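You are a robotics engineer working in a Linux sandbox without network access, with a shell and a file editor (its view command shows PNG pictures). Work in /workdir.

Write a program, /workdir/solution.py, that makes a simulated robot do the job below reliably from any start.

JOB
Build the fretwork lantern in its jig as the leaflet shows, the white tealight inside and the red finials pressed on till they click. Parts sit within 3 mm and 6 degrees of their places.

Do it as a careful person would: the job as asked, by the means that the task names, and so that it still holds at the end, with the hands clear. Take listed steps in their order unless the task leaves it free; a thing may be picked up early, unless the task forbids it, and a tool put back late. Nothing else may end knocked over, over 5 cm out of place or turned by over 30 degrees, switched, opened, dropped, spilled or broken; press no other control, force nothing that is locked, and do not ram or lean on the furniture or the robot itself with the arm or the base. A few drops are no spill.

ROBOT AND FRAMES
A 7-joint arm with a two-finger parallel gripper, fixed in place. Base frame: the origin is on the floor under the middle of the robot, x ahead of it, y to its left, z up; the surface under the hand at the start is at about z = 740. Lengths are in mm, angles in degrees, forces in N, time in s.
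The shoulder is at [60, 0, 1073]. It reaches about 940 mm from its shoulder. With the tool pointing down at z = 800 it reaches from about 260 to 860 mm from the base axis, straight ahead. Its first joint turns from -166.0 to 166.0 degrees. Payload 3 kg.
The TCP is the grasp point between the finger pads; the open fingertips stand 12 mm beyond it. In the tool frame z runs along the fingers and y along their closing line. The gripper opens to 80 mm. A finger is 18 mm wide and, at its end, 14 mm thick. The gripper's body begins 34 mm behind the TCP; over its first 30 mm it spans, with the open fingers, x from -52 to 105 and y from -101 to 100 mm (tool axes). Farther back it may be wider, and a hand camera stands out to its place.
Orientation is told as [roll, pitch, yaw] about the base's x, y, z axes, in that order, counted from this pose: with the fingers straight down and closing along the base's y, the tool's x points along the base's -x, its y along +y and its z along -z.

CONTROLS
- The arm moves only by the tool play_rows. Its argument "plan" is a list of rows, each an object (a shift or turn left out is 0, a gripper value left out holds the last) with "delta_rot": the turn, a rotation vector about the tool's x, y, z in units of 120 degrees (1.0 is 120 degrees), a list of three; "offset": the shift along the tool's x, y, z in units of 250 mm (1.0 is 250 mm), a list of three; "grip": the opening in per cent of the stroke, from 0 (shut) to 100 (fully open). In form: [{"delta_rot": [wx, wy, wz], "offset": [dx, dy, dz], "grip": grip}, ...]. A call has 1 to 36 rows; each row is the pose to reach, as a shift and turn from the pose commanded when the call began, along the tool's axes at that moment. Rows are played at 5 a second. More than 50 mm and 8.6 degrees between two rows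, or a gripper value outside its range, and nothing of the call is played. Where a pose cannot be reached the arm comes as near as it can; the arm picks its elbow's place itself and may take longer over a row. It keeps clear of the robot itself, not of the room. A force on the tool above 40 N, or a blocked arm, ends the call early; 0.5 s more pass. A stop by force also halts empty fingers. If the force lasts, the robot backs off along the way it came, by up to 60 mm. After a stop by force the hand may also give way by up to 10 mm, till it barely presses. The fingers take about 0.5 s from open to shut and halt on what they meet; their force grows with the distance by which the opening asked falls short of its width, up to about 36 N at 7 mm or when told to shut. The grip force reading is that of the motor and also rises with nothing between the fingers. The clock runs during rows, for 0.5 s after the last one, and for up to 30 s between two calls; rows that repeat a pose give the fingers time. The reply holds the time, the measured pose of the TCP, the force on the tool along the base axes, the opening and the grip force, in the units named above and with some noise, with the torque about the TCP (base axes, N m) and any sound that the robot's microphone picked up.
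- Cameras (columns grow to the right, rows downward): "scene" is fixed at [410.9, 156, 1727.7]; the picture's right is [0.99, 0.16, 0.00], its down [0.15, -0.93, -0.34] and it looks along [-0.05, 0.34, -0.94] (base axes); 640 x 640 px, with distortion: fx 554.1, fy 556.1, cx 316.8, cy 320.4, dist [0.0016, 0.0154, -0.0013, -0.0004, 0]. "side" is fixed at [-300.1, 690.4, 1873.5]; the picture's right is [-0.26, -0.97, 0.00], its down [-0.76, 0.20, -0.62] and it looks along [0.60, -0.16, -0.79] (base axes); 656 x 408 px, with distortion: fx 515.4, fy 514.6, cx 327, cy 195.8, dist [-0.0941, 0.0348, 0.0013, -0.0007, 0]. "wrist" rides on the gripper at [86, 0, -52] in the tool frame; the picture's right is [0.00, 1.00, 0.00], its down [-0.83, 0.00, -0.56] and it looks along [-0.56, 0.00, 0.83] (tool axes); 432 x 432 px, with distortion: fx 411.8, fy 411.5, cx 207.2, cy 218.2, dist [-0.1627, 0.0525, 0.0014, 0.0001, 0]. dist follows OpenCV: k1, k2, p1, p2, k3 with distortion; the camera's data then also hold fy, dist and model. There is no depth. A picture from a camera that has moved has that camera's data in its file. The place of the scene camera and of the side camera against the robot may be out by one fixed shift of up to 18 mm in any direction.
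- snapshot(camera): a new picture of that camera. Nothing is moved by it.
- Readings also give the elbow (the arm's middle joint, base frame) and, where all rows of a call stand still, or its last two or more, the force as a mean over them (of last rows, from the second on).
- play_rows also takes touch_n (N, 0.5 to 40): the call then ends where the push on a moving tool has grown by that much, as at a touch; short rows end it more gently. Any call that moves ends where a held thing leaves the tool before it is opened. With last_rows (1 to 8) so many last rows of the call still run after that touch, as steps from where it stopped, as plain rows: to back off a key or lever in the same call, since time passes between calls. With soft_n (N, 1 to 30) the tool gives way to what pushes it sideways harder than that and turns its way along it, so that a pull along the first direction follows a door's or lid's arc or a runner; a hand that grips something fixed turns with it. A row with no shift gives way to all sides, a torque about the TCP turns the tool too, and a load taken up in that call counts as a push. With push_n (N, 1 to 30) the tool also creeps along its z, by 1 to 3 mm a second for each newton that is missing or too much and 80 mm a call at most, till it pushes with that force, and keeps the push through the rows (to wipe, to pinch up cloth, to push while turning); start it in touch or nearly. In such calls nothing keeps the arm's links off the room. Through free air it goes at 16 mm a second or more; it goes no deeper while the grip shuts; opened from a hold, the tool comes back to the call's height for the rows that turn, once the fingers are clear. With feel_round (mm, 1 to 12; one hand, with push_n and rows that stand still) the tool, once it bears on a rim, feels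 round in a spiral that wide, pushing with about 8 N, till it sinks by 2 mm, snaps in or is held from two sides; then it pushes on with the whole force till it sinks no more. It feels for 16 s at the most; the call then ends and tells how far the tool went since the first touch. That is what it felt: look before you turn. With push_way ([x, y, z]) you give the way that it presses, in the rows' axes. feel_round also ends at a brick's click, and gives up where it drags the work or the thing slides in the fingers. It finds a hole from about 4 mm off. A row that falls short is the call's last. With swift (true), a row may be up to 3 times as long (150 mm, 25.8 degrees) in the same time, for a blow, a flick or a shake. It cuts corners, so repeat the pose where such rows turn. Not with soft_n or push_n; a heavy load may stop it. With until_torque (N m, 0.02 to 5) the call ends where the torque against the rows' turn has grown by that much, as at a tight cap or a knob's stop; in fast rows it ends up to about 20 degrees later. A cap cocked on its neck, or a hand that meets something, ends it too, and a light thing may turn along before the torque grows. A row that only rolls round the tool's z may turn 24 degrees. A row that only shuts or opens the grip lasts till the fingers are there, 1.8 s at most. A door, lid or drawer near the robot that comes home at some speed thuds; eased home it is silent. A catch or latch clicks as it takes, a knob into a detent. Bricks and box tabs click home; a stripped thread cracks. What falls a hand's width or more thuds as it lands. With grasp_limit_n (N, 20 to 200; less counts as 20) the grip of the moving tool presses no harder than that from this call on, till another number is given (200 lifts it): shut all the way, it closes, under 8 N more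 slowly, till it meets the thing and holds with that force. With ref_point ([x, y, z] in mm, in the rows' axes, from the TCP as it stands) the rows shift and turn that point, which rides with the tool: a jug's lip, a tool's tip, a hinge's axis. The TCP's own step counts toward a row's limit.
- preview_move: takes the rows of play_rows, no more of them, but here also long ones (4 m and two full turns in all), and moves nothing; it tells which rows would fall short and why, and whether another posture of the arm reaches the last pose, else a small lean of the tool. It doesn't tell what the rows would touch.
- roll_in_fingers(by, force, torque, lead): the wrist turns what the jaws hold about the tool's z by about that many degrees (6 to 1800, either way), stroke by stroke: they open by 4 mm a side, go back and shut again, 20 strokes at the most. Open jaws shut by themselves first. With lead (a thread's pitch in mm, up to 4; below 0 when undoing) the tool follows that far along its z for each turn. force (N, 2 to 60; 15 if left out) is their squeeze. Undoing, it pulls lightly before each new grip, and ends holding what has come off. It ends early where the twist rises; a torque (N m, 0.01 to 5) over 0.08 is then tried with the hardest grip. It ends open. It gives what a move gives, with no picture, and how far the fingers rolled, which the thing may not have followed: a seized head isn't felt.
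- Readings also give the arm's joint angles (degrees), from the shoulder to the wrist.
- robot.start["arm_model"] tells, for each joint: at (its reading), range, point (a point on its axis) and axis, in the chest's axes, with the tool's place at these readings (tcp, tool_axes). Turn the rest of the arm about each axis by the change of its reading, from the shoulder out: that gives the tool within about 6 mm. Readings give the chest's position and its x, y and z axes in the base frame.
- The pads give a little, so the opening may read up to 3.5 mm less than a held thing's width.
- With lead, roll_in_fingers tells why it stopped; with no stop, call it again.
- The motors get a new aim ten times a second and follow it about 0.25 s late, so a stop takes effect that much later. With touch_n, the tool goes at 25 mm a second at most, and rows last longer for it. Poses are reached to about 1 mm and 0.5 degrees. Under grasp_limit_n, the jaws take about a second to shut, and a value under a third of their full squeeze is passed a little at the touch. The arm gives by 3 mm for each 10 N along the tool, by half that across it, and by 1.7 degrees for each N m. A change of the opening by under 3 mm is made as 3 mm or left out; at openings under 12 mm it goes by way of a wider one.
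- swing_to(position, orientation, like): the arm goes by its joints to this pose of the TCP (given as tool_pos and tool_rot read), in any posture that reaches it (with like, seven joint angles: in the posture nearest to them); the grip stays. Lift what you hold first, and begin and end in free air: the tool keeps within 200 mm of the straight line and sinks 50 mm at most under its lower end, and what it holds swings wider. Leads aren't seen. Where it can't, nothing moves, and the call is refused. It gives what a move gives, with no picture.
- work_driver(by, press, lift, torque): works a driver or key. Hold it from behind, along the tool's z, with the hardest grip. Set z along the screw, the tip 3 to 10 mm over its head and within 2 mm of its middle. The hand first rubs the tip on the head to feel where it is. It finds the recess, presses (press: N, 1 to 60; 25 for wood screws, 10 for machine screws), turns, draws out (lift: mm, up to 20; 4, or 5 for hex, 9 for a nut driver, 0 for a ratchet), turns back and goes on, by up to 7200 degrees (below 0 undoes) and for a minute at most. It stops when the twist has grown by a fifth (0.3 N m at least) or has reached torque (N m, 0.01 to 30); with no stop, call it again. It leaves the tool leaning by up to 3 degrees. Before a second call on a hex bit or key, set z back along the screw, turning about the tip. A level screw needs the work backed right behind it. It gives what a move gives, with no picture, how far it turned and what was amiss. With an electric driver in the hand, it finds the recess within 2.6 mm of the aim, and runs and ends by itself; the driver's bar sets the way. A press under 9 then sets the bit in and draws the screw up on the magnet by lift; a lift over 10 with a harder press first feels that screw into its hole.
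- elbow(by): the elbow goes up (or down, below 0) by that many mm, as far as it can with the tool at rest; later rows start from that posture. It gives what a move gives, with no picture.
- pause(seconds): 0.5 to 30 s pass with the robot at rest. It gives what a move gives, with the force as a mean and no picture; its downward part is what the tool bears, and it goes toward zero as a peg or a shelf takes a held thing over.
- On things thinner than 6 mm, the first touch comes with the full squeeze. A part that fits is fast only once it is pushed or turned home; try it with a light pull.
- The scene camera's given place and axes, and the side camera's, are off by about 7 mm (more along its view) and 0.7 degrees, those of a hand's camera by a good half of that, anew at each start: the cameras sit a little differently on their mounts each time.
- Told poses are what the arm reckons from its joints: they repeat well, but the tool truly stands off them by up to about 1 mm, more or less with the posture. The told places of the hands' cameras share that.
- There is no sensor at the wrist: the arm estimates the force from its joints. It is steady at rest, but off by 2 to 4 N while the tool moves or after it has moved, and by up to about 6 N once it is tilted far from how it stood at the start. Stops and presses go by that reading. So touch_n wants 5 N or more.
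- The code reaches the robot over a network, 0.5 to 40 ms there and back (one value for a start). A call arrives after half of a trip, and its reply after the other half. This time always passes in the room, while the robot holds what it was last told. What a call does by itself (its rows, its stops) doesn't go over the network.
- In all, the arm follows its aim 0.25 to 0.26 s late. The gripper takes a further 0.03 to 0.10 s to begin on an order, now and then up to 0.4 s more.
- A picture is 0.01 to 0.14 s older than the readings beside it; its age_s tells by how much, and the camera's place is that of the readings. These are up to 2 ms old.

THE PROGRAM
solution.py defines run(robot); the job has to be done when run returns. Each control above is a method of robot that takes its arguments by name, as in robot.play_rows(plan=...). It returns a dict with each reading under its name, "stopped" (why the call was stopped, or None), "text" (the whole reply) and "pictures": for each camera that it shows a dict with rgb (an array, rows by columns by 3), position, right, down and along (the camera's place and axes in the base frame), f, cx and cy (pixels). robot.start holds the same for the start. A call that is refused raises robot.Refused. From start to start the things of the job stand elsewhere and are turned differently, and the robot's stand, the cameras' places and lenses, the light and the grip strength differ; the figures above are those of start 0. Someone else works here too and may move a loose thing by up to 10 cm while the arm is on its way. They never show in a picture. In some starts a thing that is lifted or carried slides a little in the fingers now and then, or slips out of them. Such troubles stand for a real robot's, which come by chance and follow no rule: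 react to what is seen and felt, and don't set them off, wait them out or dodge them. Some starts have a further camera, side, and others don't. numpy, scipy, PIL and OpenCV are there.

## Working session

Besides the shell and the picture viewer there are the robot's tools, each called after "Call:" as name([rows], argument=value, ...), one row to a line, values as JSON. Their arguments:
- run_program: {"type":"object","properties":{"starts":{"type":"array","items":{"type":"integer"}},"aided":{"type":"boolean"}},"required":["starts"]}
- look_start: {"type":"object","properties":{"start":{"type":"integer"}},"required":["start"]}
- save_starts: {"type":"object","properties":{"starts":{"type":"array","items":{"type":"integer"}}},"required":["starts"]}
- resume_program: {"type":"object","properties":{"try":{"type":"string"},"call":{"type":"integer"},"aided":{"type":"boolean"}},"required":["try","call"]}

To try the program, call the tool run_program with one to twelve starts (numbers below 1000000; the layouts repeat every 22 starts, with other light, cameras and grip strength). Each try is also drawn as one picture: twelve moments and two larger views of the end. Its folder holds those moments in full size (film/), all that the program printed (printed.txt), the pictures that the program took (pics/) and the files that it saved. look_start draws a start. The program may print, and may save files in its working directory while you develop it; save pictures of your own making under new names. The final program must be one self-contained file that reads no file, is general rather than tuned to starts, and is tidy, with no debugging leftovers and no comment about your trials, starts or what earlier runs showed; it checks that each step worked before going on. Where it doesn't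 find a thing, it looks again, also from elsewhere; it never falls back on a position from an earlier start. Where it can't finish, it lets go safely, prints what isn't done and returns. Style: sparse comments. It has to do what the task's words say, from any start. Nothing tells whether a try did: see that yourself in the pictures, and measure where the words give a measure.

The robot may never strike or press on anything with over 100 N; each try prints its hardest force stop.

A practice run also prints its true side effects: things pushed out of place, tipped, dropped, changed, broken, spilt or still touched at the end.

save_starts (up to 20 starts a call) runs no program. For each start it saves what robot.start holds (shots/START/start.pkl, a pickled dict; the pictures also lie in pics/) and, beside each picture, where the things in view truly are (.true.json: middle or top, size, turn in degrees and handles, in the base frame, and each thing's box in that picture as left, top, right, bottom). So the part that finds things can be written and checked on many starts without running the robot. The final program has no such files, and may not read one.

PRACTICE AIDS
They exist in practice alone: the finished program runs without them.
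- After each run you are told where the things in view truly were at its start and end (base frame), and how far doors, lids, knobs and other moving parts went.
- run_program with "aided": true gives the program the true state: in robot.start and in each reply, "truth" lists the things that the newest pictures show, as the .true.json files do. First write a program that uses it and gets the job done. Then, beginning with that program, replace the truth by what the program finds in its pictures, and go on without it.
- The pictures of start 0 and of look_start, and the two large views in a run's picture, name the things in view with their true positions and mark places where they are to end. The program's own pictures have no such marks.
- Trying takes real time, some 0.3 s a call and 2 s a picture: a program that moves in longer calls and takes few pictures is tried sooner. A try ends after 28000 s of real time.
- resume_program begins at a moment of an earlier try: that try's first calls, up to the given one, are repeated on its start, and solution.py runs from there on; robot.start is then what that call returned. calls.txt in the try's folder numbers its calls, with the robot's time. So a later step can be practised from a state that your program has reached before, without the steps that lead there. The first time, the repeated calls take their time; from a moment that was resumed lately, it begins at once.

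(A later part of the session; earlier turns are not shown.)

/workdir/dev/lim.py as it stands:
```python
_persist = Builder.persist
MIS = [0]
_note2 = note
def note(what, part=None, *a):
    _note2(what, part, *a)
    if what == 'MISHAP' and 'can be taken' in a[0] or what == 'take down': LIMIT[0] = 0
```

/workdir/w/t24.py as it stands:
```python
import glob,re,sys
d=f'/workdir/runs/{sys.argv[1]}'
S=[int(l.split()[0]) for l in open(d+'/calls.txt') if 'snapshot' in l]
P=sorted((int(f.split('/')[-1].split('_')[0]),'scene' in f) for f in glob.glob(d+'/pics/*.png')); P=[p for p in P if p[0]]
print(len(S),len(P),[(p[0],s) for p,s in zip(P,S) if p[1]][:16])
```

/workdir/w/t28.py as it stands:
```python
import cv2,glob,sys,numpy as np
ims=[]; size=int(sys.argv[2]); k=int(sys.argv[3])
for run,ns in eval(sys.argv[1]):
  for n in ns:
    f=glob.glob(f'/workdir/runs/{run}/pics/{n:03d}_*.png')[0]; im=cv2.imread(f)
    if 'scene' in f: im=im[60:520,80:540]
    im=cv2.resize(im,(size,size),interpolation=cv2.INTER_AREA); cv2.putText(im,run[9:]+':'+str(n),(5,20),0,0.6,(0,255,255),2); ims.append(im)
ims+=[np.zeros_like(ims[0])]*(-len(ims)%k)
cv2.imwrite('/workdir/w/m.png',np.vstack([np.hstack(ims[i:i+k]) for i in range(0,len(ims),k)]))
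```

Call:
run_program(starts=[200,201,202,203,204,205,206,207,208,209,210,211])

```text
start 200: the program ran to its end; ended at 635 s after 456 calls; force stops 0; side effects: none; picture: runs/062_start200/film.png
truly, at the start (base frame, mm): white tealight middle [711.0, -270.0, 748.0], turned 115.0 degrees; lantern roof middle [517.0, -303.0, 755.0], turned 109.0 degrees; grooved post middle [581.0, 60.0, 815.0], turned -90.0 degrees; fretwork panel middle [581.0, 180.0, 794.0], turned -90.0 degrees; grooved post middle [637.0, 60.0, 815.0], turned 0.0 degrees; fretwork panel middle [637.0, 180.0, 794.0], turned -90.0 degrees; grooved post middle [693.0, 60.0, 815.0], turned 0.0 degrees; fretwork panel middle [693.0, 180.0, 794.0], turned -90.0 degrees; grooved post middle [749.0, 60.0, 815.0], turned -90.0 degrees; fretwork panel middle [749.0, 180.0, 794.0], turned -90.0 degrees; red finial middle [558.0, -35.0, 750.0], turned -146.0 degrees; red finial middle [760.0, -366.0, 750.0], turned 37.0 degrees; red finial middle [569.0, -442.0, 750.0], turned 141.0 degrees; red finial middle [744.0, -429.0, 750.0], turned -165.0 degrees; lantern base middle [665.0, -110.0, 751.0], turned -90.0 degrees
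truly, at the end (base frame, mm): white tealight middle [665.0, -110.0, 763.0], turned 133.0 degrees; lantern roof middle [665.0, -110.0, 877.0], turned 90.0 degrees; grooved post middle [617.0, -62.0, 815.0], turned -90.0 degrees; fretwork panel middle [666.0, -62.0, 812.0], turned 180.0 degrees; grooved post middle [713.0, -62.0, 814.0], turned -180.0 degrees; fretwork panel middle [617.0, -110.0, 812.0], turned -90.0 degrees; grooved post middle [617.0, -158.0, 814.0], turned 1.0 degrees; fretwork panel middle [713.0, -110.0, 812.0], turned -90.0 degrees; grooved post middle [713.0, -158.0, 815.0], turned 90.0 degrees; fretwork panel middle [666.0, -158.0, 812.0], turned 180.0 degrees; red finial middle [617.0, -158.0, 885.0], turned -170.0 degrees; red finial middle [618.0, -62.0, 885.0], turned 121.0 degrees; red finial middle [713.0, -62.0, 885.0], turned 73.0 degrees; red finial middle [713.0, -158.0, 885.0], turned -85.0 degrees

start 201: the program ran to its end; ended at 740 s after 537 calls; force stops 0; side effects: none; picture: runs/062_start201/film.png
truly, at the start (base frame, mm): white tealight middle [867.0, -153.0, 748.0], turned -66.0 degrees; lantern roof middle [678.0, -155.0, 755.0], turned -176.0 degrees; grooved post middle [581.0, 260.0, 815.0], turned -90.0 degrees; fretwork panel middle [581.0, 380.0, 794.0], turned -90.0 degrees; grooved post middle [637.0, 260.0, 815.0], turned 0.0 degrees; fretwork panel middle [637.0, 380.0, 794.0], turned -90.0 degrees; grooved post middle [693.0, 260.0, 815.0], turned 0.0 degrees; fretwork panel middle [693.0, 380.0, 794.0], turned -90.0 degrees; grooved post middle [749.0, 260.0, 815.0], turned -90.0 degrees; fretwork panel middle [749.0, 380.0, 794.0], turned -90.0 degrees; red finial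 middle [787.0, -227.0, 750.0], turned 71.0 degrees; red finial middle [522.0, 11.0, 750.0], turned -43.0 degrees; red finial middle [837.0, -256.0, 750.0], turned -172.0 degrees; red finial middle [645.0, -11.0, 750.0], turned -148.0 degrees; lantern base middle [665.0, 90.0, 751.0], turned -90.0 degrees
truly, at the end (base frame, mm): white tealight middle [665.0, 91.0, 763.0], turned -70.0 degrees; lantern roof middle [665.0, 91.0, 877.0], turned -180.0 degrees; grooved post middle [617.0, 139.0, 815.0], turned -90.0 degrees; fretwork panel middle [665.0, 139.0, 812.0], turned -180.0 degrees; grooved post middle [713.0, 139.0, 814.0], turned 179.0 degrees; fretwork panel middle [617.0, 90.0, 812.0], turned -90.0 degrees; grooved post middle [617.0, 42.0, 814.0], turned 0.0 degrees; fretwork panel middle [712.0, 91.0, 812.0], turned -90.0 degrees; grooved post middle [713.0, 43.0, 815.0], turned 90.0 degrees; fretwork panel middle [665.0, 43.0, 812.0], turned -180.0 degrees; red finial middle [617.0, 138.0, 885.0], turned 103.0 degrees; red finial middle [713.0, 139.0, 885.0], turned 178.0 degrees; red finial middle [713.0, 43.0, 885.0], turned -57.0 degrees; red finial middle [617.0, 42.0, 885.0], turned -151.0 degrees

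start 202: the program ran to its end; ended at 640 s after 448 calls; force stops 0; side effects: none; picture: runs/062_start202/film.png
truly, at the start (base frame, mm): white tealight middle [769.0, 214.0, 748.0], turned -75.0 degrees; lantern roof middle [495.0, 238.0, 755.0], turned 104.0 degrees; grooved post middle [368.0, 524.0, 815.0], turned -45.0 degrees; fretwork panel middle [284.0, 609.0, 794.0], turned -45.0 degrees; grooved post middle [408.0, 564.0, 815.0], turned 45.0 degrees; fretwork panel middle [323.0, 648.0, 794.0], turned -45.0 degrees; grooved post middle [448.0, 603.0, 815.0], turned 45.0 degrees; fretwork panel middle [363.0, 688.0, 794.0], turned -45.0 degrees; grooved post middle [487.0, 643.0, 815.0], turned -45.0 degrees; fretwork panel middle [402.0, 728.0, 794.0], turned -45.0 degrees; red finial middle [671.0, 306.0, 750.0], turned -50.0 degrees; red finial middle [536.0, 619.0, 750.0], turned -150.0 degrees; red finial middle [713.0, 434.0, 750.0], turned -147.0 degrees; red finial middle [844.0, 280.0, 750.0], turned -110.0 degrees; lantern base middle [548.0, 463.0, 751.0], turned -45.0 degrees; leaflet middle [665.0, 690.0, 873.0], turned -44.0 degrees
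truly, at the end (base frame, mm): white tealight middle [548.0, 464.0, 763.0], turned -44.0 degrees; lantern roof middle [548.0, 463.0, 877.0], turned 135.0 degrees; grooved post middle [480.0, 463.0, 814.0], turned -45.0 degrees; fretwork panel middle [514.0, 498.0, 812.0], turned -135.0 degrees; grooved post middle [548.0, 531.0, 814.0], turned -134.0 degrees; fretwork panel middle [514.0, 429.0, 812.0], turned -45.0 degrees; grooved post middle [548.0, 395.0, 814.0], turned 45.0 degrees; fretwork panel middle [582.0, 497.0, 812.0], turned -45.0 degrees; grooved post middle [616.0, 463.0, 814.0], turned 135.0 degrees; fretwork panel middle [583.0, 430.0, 812.0], turned -135.0 degrees; red finial middle [616.0, 463.0, 885.0], turned -43.0 degrees; red finial middle [548.0, 395.0, 885.0], turned -111.0 degrees; red finial middle [480.0, 463.0, 885.0], turned 146.0 degrees; red finial middle [548.0, 531.0, 885.0], turned 151.0 degrees

start 203: the program ran to its end; ended at 738 s after 498 calls; force stops 0; side effects: none; picture: runs/062_start203/film.png
truly, at the start (base frame, mm): white tealight middle [699.0, -334.0, 748.0], turned -98.0 degrees; lantern roof middle [512.0, 23.0, 755.0], turned 29.0 degrees; grooved post middle [631.0, 160.0, 815.0], turned -90.0 degrees; fretwork panel middle [631.0, 280.0, 794.0], turned -90.0 degrees; grooved post middle [687.0, 160.0, 815.0], turned 0.0 degrees; fretwork panel middle [687.0, 280.0, 794.0], turned -90.0 degrees; grooved post middle [743.0, 160.0, 815.0], turned 0.0 degrees; fretwork panel middle [743.0, 280.0, 794.0], turned -90.0 degrees; grooved post middle [799.0, 160.0, 815.0], turned -90.0 degrees; fretwork panel middle [799.0, 280.0, 794.0], turned -90.0 degrees; red finial middle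 [804.0, -240.0, 750.0], turned 24.0 degrees; red finial middle [822.0, 103.0, 750.0], turned 177.0 degrees; red finial middle [690.0, -110.0, 750.0], turned -10.0 degrees; red finial middle [889.0, -278.0, 750.0], turned -57.0 degrees
truly, at the end (base frame, mm): white tealight middle [716.0, -10.0, 763.0], turned -63.0 degrees; lantern roof middle [715.0, -10.0, 877.0], turned 0.0 degrees; grooved post middle [667.0, 38.0, 814.0], turned -90.0 degrees; fretwork panel middle [716.0, 38.0, 812.0], turned -180.0 degrees; grooved post middle [763.0, 39.0, 814.0], turned -180.0 degrees; fretwork panel middle [668.0, -10.0, 812.0], turned -90.0 degrees; grooved post middle [667.0, -58.0, 814.0], turned 0.0 degrees; fretwork panel middle [763.0, -9.0, 812.0], turned -90.0 degrees; grooved post middle [764.0, -58.0, 814.0], turned 90.0 degrees; fretwork panel middle [716.0, -58.0, 812.0], turned 180.0 degrees; red finial middle [667.0, 38.0, 885.0], turned 125.0 degrees; red finial middle [763.0, 39.0, 885.0], turned 180.0 degrees; red finial middle [667.0, -58.0, 885.0], turned -58.0 degrees; red finial middle [764.0, -58.0, 885.0], turned -112.0 degrees

start 204: the program ran to its end; ended at 655 s after 462 calls; force stops 0; side effects: none; picture: runs/062_start204/film.png
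truly, at the start (base frame, mm): white tealight middle [888.0, -290.0, 748.0], turned -87.0 degrees; lantern roof middle [535.0, -259.0, 755.0], turned -57.0 degrees; grooved post middle [581.0, 210.0, 815.0], turned -90.0 degrees; fretwork panel middle [581.0, 330.0, 794.0], turned -90.0 degrees; grooved post middle [637.0, 210.0, 815.0], turned 0.0 degrees; fretwork panel middle [637.0, 330.0, 794.0], turned -90.0 degrees; grooved post middle [693.0, 210.0, 815.0], turned 0.0 degrees; fretwork panel middle [693.0, 330.0, 794.0], turned -90.0 degrees; grooved post middle [749.0, 210.0, 815.0], turned -90.0 degrees; fretwork panel middle [749.0, 330.0, 794.0], turned -90.0 degrees; red finial middle [763.0, -104.0, 750.0], turned -139.0 degrees; red finial middle [658.0, -95.0, 750.0], turned -161.0 degrees; red finial middle [721.0, -276.0, 750.0], turned 145.0 degrees; red finial middle [606.0, -75.0, 750.0], turned 91.0 degrees; long pine arm middle [675.0, -420.0, 751.0], turned 0.0 degrees; short pine arm middle [675.0, -500.0, 751.0], turned 0.0 degrees
truly, at the end (base frame, mm): white tealight middle [665.0, 40.0, 763.0], turned 111.0 degrees; lantern roof middle [665.0, 39.0, 877.0], turned 0.0 degrees; grooved post middle [617.0, 88.0, 815.0], turned -90.0 degrees; fretwork panel middle [666.0, 88.0, 812.0], turned 180.0 degrees; grooved post middle [713.0, 88.0, 814.0], turned 180.0 degrees; fretwork panel middle [617.0, 40.0, 812.0], turned -90.0 degrees; grooved post middle [617.0, -8.0, 814.0], turned 0.0 degrees; fretwork panel middle [713.0, 39.0, 812.0], turned -90.0 degrees; grooved post middle [713.0, -8.0, 814.0], turned 90.0 degrees; fretwork panel middle [665.0, -8.0, 812.0], turned 179.0 degrees; red finial middle [617.0, -8.0, 885.0],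 turned -92.0 degrees; red finial middle [617.0, 88.0, 885.0], turned 106.0 degrees; red finial middle [713.0, -8.0, 885.0], turned -89.0 degrees; red finial middle [713.0, 88.0, 885.0], turned 121.0 degrees

start 205: the program ran to its end; ended at 650 s after 462 calls; force stops 0; side effects: none; picture: runs/062_start205/film.png
truly, at the start (base frame, mm): white tealight middle [702.0, -378.0, 748.0], turned 68.0 degrees; lantern roof middle [430.0, -162.0, 755.0], turned 3.0 degrees; grooved post middle [581.0, 110.0, 815.0], turned -90.0 degrees; fretwork panel middle [581.0, 230.0, 794.0], turned -90.0 degrees; grooved post middle [637.0, 110.0, 815.0], turned 0.0 degrees; fretwork panel middle [637.0, 230.0, 794.0], turned -90.0 degrees; grooved post middle [693.0, 110.0, 815.0], turned 0.0 degrees; fretwork panel middle [693.0, 230.0, 794.0], turned -90.0 degrees; grooved post middle [749.0, 110.0, 815.0], turned -90.0 degrees; fretwork panel middle [749.0, 230.0, 794.0], turned -90.0 degrees; red finial middle [655.0, -224.0, 750.0], turned 65.0 degrees; red finial middle [790.0, 52.0, 750.0], turned 34.0 degrees; red finial middle [539.0, -426.0, 750.0], turned 59.0 degrees; red finial middle [773.0, -141.0, 750.0], turned -12.0 degrees
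truly, at the end (base frame, mm): white tealight middle [666.0, -61.0, 763.0], turned 89.0 degrees; lantern roof middle [665.0, -60.0, 877.0], turned 0.0 degrees; grooved post middle [617.0, -12.0, 815.0], turned -90.0 degrees; fretwork panel middle [666.0, -12.0, 812.0], turned 180.0 degrees; grooved post middle [713.0, -12.0, 814.0], turned -180.0 degrees; fretwork panel middle [617.0, -61.0, 812.0], turned -90.0 degrees; grooved post middle [618.0, -108.0, 814.0], turned 0.0 degrees; fretwork panel middle [714.0, -60.0, 812.0], turned -90.0 degrees; grooved post middle [714.0, -108.0, 815.0], turned 90.0 degrees; fretwork panel middle [666.0, -108.0, 812.0], turned -180.0 degrees; red finial middle [617.0, -12.0, 885.0], turned 88.0 degrees; red finial middle [618.0, -108.0, 885.0], turned -150.0 degrees; red finial middle [713.0, -12.0, 885.0], turned 102.0 degrees; red finial middle [714.0, -108.0, 885.0], turned -109.0 degrees

start 206: the program ran to its end; ended at 674 s after 464 calls; force stops 0; side effects: none; picture: runs/062_start206/film.png
truly, at the start (base frame, mm): white tealight middle [901.0, -232.0, 748.0], turned 4.0 degrees; lantern roof middle [621.0, -167.0, 755.0], turned -87.0 degrees; grooved post middle [581.0, 210.0, 815.0], turned -90.0 degrees; fretwork panel middle [581.0, 330.0, 794.0], turned -90.0 degrees; grooved post middle [637.0, 210.0, 815.0], turned 0.0 degrees; fretwork panel middle [637.0, 330.0, 794.0], turned -90.0 degrees; grooved post middle [693.0, 210.0, 815.0], turned 0.0 degrees; fretwork panel middle [693.0, 330.0, 794.0], turned -90.0 degrees; grooved post middle [749.0, 210.0, 815.0], turned -90.0 degrees; fretwork panel middle [749.0, 330.0, 794.0], turned -90.0 degrees; red finial middle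 [752.0, -181.0, 750.0], turned -21.0 degrees; red finial middle [501.0, 48.0, 750.0], turned -92.0 degrees; red finial middle [752.0, -287.0, 750.0], turned 175.0 degrees; red finial middle [525.0, -24.0, 750.0], turned 127.0 degrees
truly, at the end (base frame, mm): white tealight middle [666.0, 40.0, 763.0], turned 4.0 degrees; lantern roof middle [666.0, 40.0, 877.0], turned -90.0 degrees; grooved post middle [617.0, 88.0, 815.0], turned -90.0 degrees; fretwork panel middle [666.0, 88.0, 812.0], turned -180.0 degrees; grooved post middle [713.0, 88.0, 814.0], turned -180.0 degrees; fretwork panel middle [617.0, 40.0, 812.0], turned -90.0 degrees; grooved post middle [618.0, -8.0, 814.0], turned 1.0 degrees; fretwork panel middle [713.0, 40.0, 812.0], turned -90.0 degrees; grooved post middle [714.0, -8.0, 815.0], turned 90.0 degrees; fretwork panel middle [666.0, -8.0, 812.0], turned 180.0 degrees; red finial middle [618.0, 88.0, 885.0], turned 104.0 degrees; red finial middle [713.0, 88.0, 885.0], turned 121.0 degrees; red finial middle [618.0, -8.0, 885.0], turned -93.0 degrees; red finial middle [713.0, -8.0, 885.0], turned -107.0 degrees

start 207: the program ran to its end; ended at 770 s after 515 calls; force stops 0; side effects: none; picture: runs/062_start207/film.png
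truly, at the start (base frame, mm): white tealight middle [628.0, -409.0, 748.0], turned 151.0 degrees; lantern roof middle [636.0, -275.0, 755.0], turned -7.0 degrees; grooved post middle [581.0, 110.0, 815.0], turned -90.0 degrees; fretwork panel middle [581.0, 230.0, 794.0], turned -90.0 degrees; grooved post middle [637.0, 110.0, 815.0], turned 0.0 degrees; fretwork panel middle [637.0, 230.0, 794.0], turned -90.0 degrees; grooved post middle [693.0, 110.0, 815.0], turned 0.0 degrees; fretwork panel middle [693.0, 230.0, 794.0], turned -90.0 degrees; grooved post middle [749.0, 110.0, 815.0], turned -90.0 degrees; fretwork panel middle [749.0, 230.0, 794.0], turned -90.0 degrees; red finial middle [794.0, -320.0, 750.0], turned 107.0 degrees; red finial middle [790.0, -14.0, 750.0], turned -8.0 degrees; red finial middle [746.0, -197.0, 750.0], turned -164.0 degrees; red finial middle [685.0, -396.0, 750.0], turned -16.0 degrees; lantern base middle [665.0, -60.0, 751.0], turned -90.0 degrees
truly, at the end (base frame, mm): white tealight middle [665.0, -60.0, 763.0], turned 178.0 degrees; lantern roof middle [665.0, -60.0, 877.0], turned 0.0 degrees; grooved post middle [617.0, -12.0, 815.0], turned -90.0 degrees; fretwork panel middle [666.0, -12.0, 812.0], turned 180.0 degrees; grooved post middle [713.0, -12.0, 814.0], turned 180.0 degrees; fretwork panel middle [617.0, -60.0, 812.0], turned -90.0 degrees; grooved post middle [617.0, -108.0, 814.0], turned 0.0 degrees; fretwork panel middle [713.0, -61.0, 812.0], turned -90.0 degrees; grooved post middle [713.0, -108.0, 814.0], turned 90.0 degrees; fretwork panel middle [665.0, -108.0, 812.0], turned 180.0 degrees; red finial middle [713.0, -12.0, 885.0], turned 125.0 degrees; red finial middle [617.0, -108.0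, 885.0], turned 42.0 degrees; red finial middle [713.0, -108.0, 885.0], turned -74.0 degrees; red finial middle [617.0, -12.0, 885.0], turned 84.0 degrees

start 208: the program ran to its end; ended at 758 s after 525 calls; force stops 0; side effects: none; picture: runs/062_start208/film.png
truly, at the start (base frame, mm): white tealight middle [782.0, -217.0, 748.0], turned 121.0 degrees; lantern roof middle [439.0, -166.0, 755.0], turned 178.0 degrees; grooved post middle [581.0, 110.0, 815.0], turned -90.0 degrees; fretwork panel middle [581.0, 230.0, 794.0], turned -90.0 degrees; grooved post middle [637.0, 110.0, 815.0], turned 0.0 degrees; fretwork panel middle [637.0, 230.0, 794.0], turned -90.0 degrees; grooved post middle [693.0, 110.0, 815.0], turned 0.0 degrees; fretwork panel middle [693.0, 230.0, 794.0], turned -90.0 degrees; grooved post middle [749.0, 110.0, 815.0], turned -90.0 degrees; fretwork panel middle [749.0, 230.0, 794.0], turned -90.0 degrees; red finial middle [604.0, -175.0, 750.0], turned 29.0 degrees; red finial middle [764.0, 45.0, 750.0], turned 178.0 degrees; red finial middle [563.0, -375.0, 750.0], turned 77.0 degrees; red finial middle [551.0, -211.0, 750.0], turned 137.0 degrees; lantern base middle [665.0, -60.0, 751.0], turned -90.0 degrees
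truly, at the end (base frame, mm): white tealight middle [665.0, -60.0, 763.0], turned 126.0 degrees; lantern roof middle [665.0, -60.0, 877.0], turned 180.0 degrees; grooved post middle [617.0, -12.0, 814.0], turned -90.0 degrees; fretwork panel middle [666.0, -12.0, 812.0], turned 180.0 degrees; grooved post middle [713.0, -12.0, 814.0], turned 180.0 degrees; fretwork panel middle [617.0, -60.0, 812.0], turned -90.0 degrees; grooved post middle [617.0, -108.0, 814.0], turned 0.0 degrees; fretwork panel middle [713.0, -60.0, 812.0], turned -90.0 degrees; grooved post middle [713.0, -108.0, 814.0], turned 90.0 degrees; fretwork panel middle [665.0, -108.0, 812.0], turned -180.0 degrees; red finial middle [713.0, -108.0, 885.0], turned -75.0 degrees; red finial middle [617.0, -12.0, 885.0], turned 57.0 degrees; red finial middle [617.0, -108.0, 885.0], turned -109.0 degrees; red finial middle [713.0, -12.0, 885.0], turned 120.0 degrees

start 209: the program ran to its end; ended at 580 s after 407 calls; force stops 0; side effects: none; picture: runs/062_start209/film.png
truly, at the start (base frame, mm): white tealight middle [786.0, -40.0, 748.0], turned 177.0 degrees; lantern roof middle [535.0, -36.0, 755.0], turned 123.0 degrees; grooved post middle [581.0, 310.0, 815.0], turned -90.0 degrees; fretwork panel middle [581.0, 430.0, 794.0], turned -90.0 degrees; grooved post middle [637.0, 310.0, 815.0], turned 0.0 degrees; fretwork panel middle [637.0, 430.0, 794.0], turned -90.0 degrees; grooved post middle [693.0, 310.0, 815.0], turned 0.0 degrees; fretwork panel middle [693.0, 430.0, 794.0], turned -90.0 degrees; grooved post middle [749.0, 310.0, 815.0], turned -90.0 degrees; fretwork panel middle [749.0, 430.0, 794.0], turned -90.0 degrees; red finial middle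 [539.0, 235.0, 750.0], turned 150.0 degrees; red finial middle [698.0, -131.0, 750.0], turned 62.0 degrees; red finial middle [838.0, -239.0, 750.0], turned -148.0 degrees; red finial middle [714.0, -61.0, 750.0], turned -40.0 degrees; long pine arm middle [675.0, -320.0, 751.0], turned 0.0 degrees; lantern base middle [665.0, 140.0, 751.0], turned -90.0 degrees
truly, at the end (base frame, mm): white tealight middle [664.0, 141.0, 763.0], turned -164.0 degrees; lantern roof middle [665.0, 141.0, 877.0], turned -180.0 degrees; grooved post middle [617.0, 189.0, 814.0], turned -90.0 degrees; fretwork panel middle [665.0, 188.0, 812.0], turned 180.0 degrees; grooved post middle [713.0, 189.0, 814.0], turned -179.0 degrees; fretwork panel middle [617.0, 140.0, 812.0], turned -90.0 degrees; grooved post middle [617.0, 93.0, 814.0], turned 0.0 degrees; fretwork panel middle [713.0, 140.0, 812.0], turned -90.0 degrees; grooved post middle [713.0, 93.0, 814.0], turned 90.0 degrees; fretwork panel middle [665.0, 92.0, 812.0], turned 0.0 degrees; red finial middle [617.0, 93.0, 885.0], turned -103.0 degrees; red finial middle [713.0, 189.0, 885.0], turned 116.0 degrees; red finial middle [617.0, 189.0, 885.0], turned 120.0 degrees; red finial middle [713.0, 93.0, 885.0], turned -77.0 degrees

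start 210: the program ran to its end; ended at 741 s after 494 calls; force stops 0; side effects: none; picture: runs/062_start210/film.png
truly, at the start (base frame, mm): white tealight middle [635.0, -343.0, 748.0], turned 43.0 degrees; lantern roof middle [489.0, -129.0, 755.0], turned 29.0 degrees; grooved post middle [581.0, 160.0, 815.0], turned -90.0 degrees; fretwork panel middle [581.0, 280.0, 794.0], turned -90.0 degrees; grooved post middle [637.0, 160.0, 815.0], turned 0.0 degrees; fretwork panel middle [637.0, 280.0, 794.0], turned -90.0 degrees; grooved post middle [693.0, 160.0, 815.0], turned 0.0 degrees; fretwork panel middle [693.0, 280.0, 794.0], turned -90.0 degrees; grooved post middle [749.0, 160.0, 815.0], turned -90.0 degrees; fretwork panel middle [749.0, 280.0, 794.0], turned -90.0 degrees; red finial middle [542.0, 31.0, 750.0], turned -147.0 degrees; red finial middle [753.0, -123.0, 750.0], turned 35.0 degrees; red finial middle [761.0, -239.0, 750.0], turned 140.0 degrees; red finial middle [897.0, -275.0, 750.0], turned -90.0 degrees; lantern base middle [665.0, -10.0, 751.0], turned -90.0 degrees
truly, at the end (base frame, mm): white tealight middle [665.0, -10.0, 763.0], turned 62.0 degrees; lantern roof middle [665.0, -10.0, 877.0], turned 0.0 degrees; grooved post middle [618.0, 38.0, 815.0], turned -90.0 degrees; fretwork panel middle [666.0, 38.0, 812.0], turned 180.0 degrees; grooved post middle [713.0, 38.0, 814.0], turned 180.0 degrees; fretwork panel middle [617.0, -9.0, 812.0], turned -90.0 degrees; grooved post middle [617.0, -58.0, 814.0], turned 0.0 degrees; fretwork panel middle [713.0, -10.0, 812.0], turned -90.0 degrees; grooved post middle [713.0, -58.0, 814.0], turned 90.0 degrees; fretwork panel middle [665.0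, -58.0, 812.0], turned 180.0 degrees; red finial middle [713.0, 38.0, 885.0], turned 121.0 degrees; red finial middle [713.0, -58.0, 885.0], turned -104.0 degrees; red finial middle [618.0, 38.0, 885.0], turned 91.0 degrees; red finial middle [617.0, -58.0, 885.0], turned -107.0 degrees

start 211: the program ran to its end; ended at 647 s after 445 calls; force stops 0; side effects: none; picture: runs/062_start211/film.png
truly, at the start (base frame, mm): white tealight middle [752.0, -154.0, 748.0], turned 0.0 degrees; lantern roof middle [598.0, -181.0, 755.0], turned 126.0 degrees; grooved post middle [581.0, 210.0, 815.0], turned -90.0 degrees; fretwork panel middle [581.0, 330.0, 794.0], turned -90.0 degrees; grooved post middle [637.0, 210.0, 815.0], turned 0.0 degrees; fretwork panel middle [637.0, 330.0, 794.0], turned -90.0 degrees; grooved post middle [693.0, 210.0, 815.0], turned 0.0 degrees; fretwork panel middle [693.0, 330.0, 794.0], turned -90.0 degrees; grooved post middle [749.0, 210.0, 815.0], turned -90.0 degrees; fretwork panel middle [749.0, 330.0, 794.0], turned -90.0 degrees; red finial middle [564.0, -52.0, 750.0], turned 136.0 degrees; red finial middle [724.0, -229.0, 750.0], turned 15.0 degrees; red finial middle [885.0, -173.0, 750.0], turned 146.0 degrees; red finial middle [786.0, -231.0, 750.0], turned -173.0 degrees; lantern base middle [665.0, 40.0, 751.0], turned -90.0 degrees
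truly, at the end (base frame, mm): white tealight middle [665.0, 40.0, 763.0], turned 29.0 degrees; lantern roof middle [665.0, 40.0, 877.0], turned -180.0 degrees; grooved post middle [617.0, 88.0, 815.0], turned -90.0 degrees; fretwork panel middle [666.0, 89.0, 812.0], turned -180.0 degrees; grooved post middle [713.0, 88.0, 814.0], turned 180.0 degrees; fretwork panel middle [617.0, 40.0, 812.0], turned -90.0 degrees; grooved post middle [617.0, -8.0, 814.0], turned 0.0 degrees; fretwork panel middle [713.0, 40.0, 812.0], turned -90.0 degrees; grooved post middle [713.0, -8.0, 815.0], turned 90.0 degrees; fretwork panel middle [666.0, -8.0, 812.0], turned -180.0 degrees; red finial middle [617.0, 88.0, 885.0], turned 136.0 degrees; red finial middle [713.0, -8.0, 885.0], turned -75.0 degrees; red finial middle [617.0, -8.0, 885.0], turned -152.0 degrees; red finial middle [713.0, 88.0, 885.0], turned 106.0 degrees
```

```bash
cd /workdir; for d in runs/061_* runs/062_*; do echo -n "${d#runs/}:$(ls $d/pics | grep -c scene.png) "; done; echo; cat runs/06[12]_*/printed.txt | head; cmp solution.py final_v9.py && echo same
```

```text
061_start188:21 061_start189:9 061_start190:10 061_start191:8 061_start192:7 061_start193:7 061_start194:7 061_start195:9 061_start196:7 061_start197:7 061_start198:9 061_start199:7 062_start200:7 062_start201:7 062_start202:7 062_start203:8 062_start204:7 062_start205:7 062_start206:8 062_start207:10 062_start208:8 062_start209:7 062_start210:7 062_start211:7 
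same
```

```bash
cd /workdir; for r in 061_start189 061_start191 061_start195 061_start198 062_start203 062_start206 062_start207 062_start208; do echo -n "$r "; python3 w/t24.py $r; done
```

```text
061_start189 59 59 [(6, 5), (69, 58), (99, 83), (222, 191), (331, 292), (350, 310), (353, 313), (383, 342)]
061_start191 56 56 [(4, 4), (67, 57), (99, 84), (193, 165), (297, 261), (323, 285), (400, 356)]
061_start195 57 57 [(6, 5), (67, 56), (96, 80), (132, 110), (135, 113), (258, 224), (360, 318), (384, 341)]
061_start198 60 60 [(4, 4), (65, 55), (97, 81), (229, 196), (330, 289), (353, 311), (367, 325), (370, 328)]
062_start203 59 59 [(6, 5), (70, 58), (102, 85), (165, 138), (260, 225), (358, 317), (385, 343)]
062_start206 57 57 [(4, 4), (68, 58), (86, 72), (115, 97), (216, 186), (308, 271), (334, 296)]
062_start207 68 68 [(6, 5), (70, 58), (101, 84), (121, 101), (124, 104), (241, 208), (330, 291), (376, 334), (401, 358)]
062_start208 65 65 [(4, 4), (67, 57), (95, 80), (195, 167), (296, 260), (321, 284), (494, 449)]
```

```bash
cd /workdir; python3 w/t28.py "[('061_start189',[331,353]),('061_start191',[323,400]),('061_start195',[96,135]),('061_start198',[353,370]),('062_start203',[102,165]),('062_start206',[68,86]),('062_start207',[101,124,241,330]),('062_start208',[321,494])]" 300 6
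```

```text
(no output)
```

View /workdir/w/m.png

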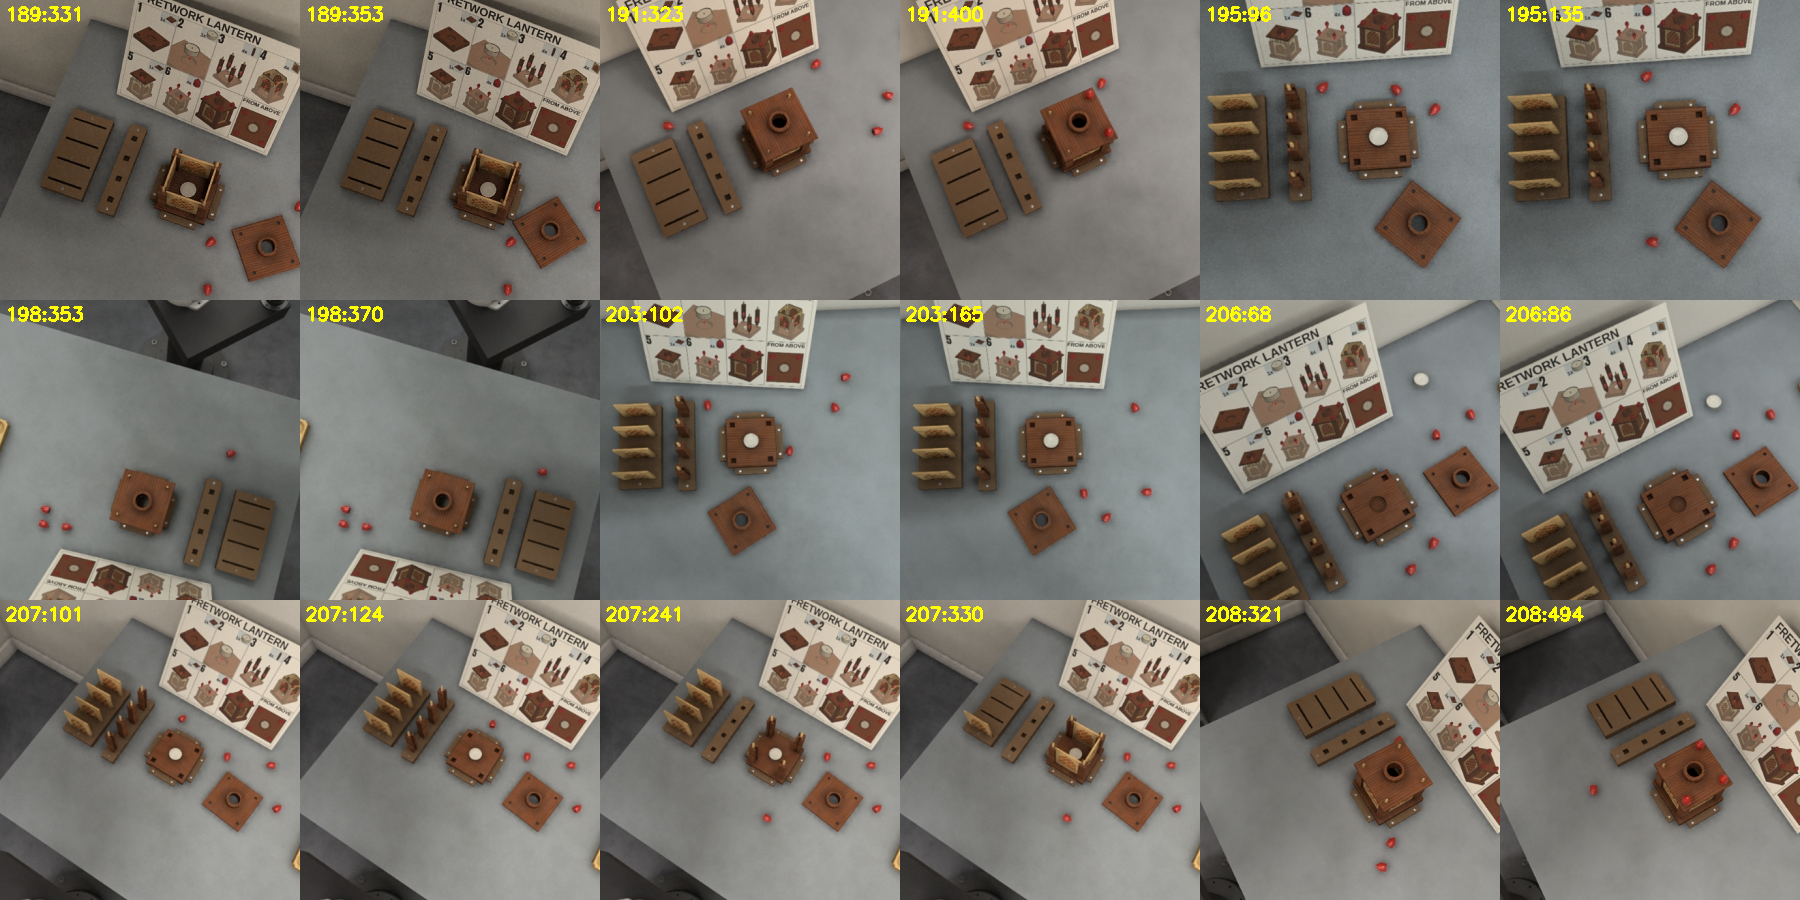

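```bash
cd /workdir; ./mk dev/same.py dev/lim.py; cat w/nt.sh
```

```text
1892 solution.py
grep -v -e tracked -e " spot " -e " grip " -e lowered -e grooves -e "let go" runs/$1/notes.txt | cut -c1-130 | sed 's/ z [0-9.]* F .*//; s/\(0\.[0-9][0-9]\)[0-9]*/\1/' | awk '/looked for/{h=$0;next} {if(h)print h; h=""; print} END{if(h)print h}' | head -${2:-60}
```

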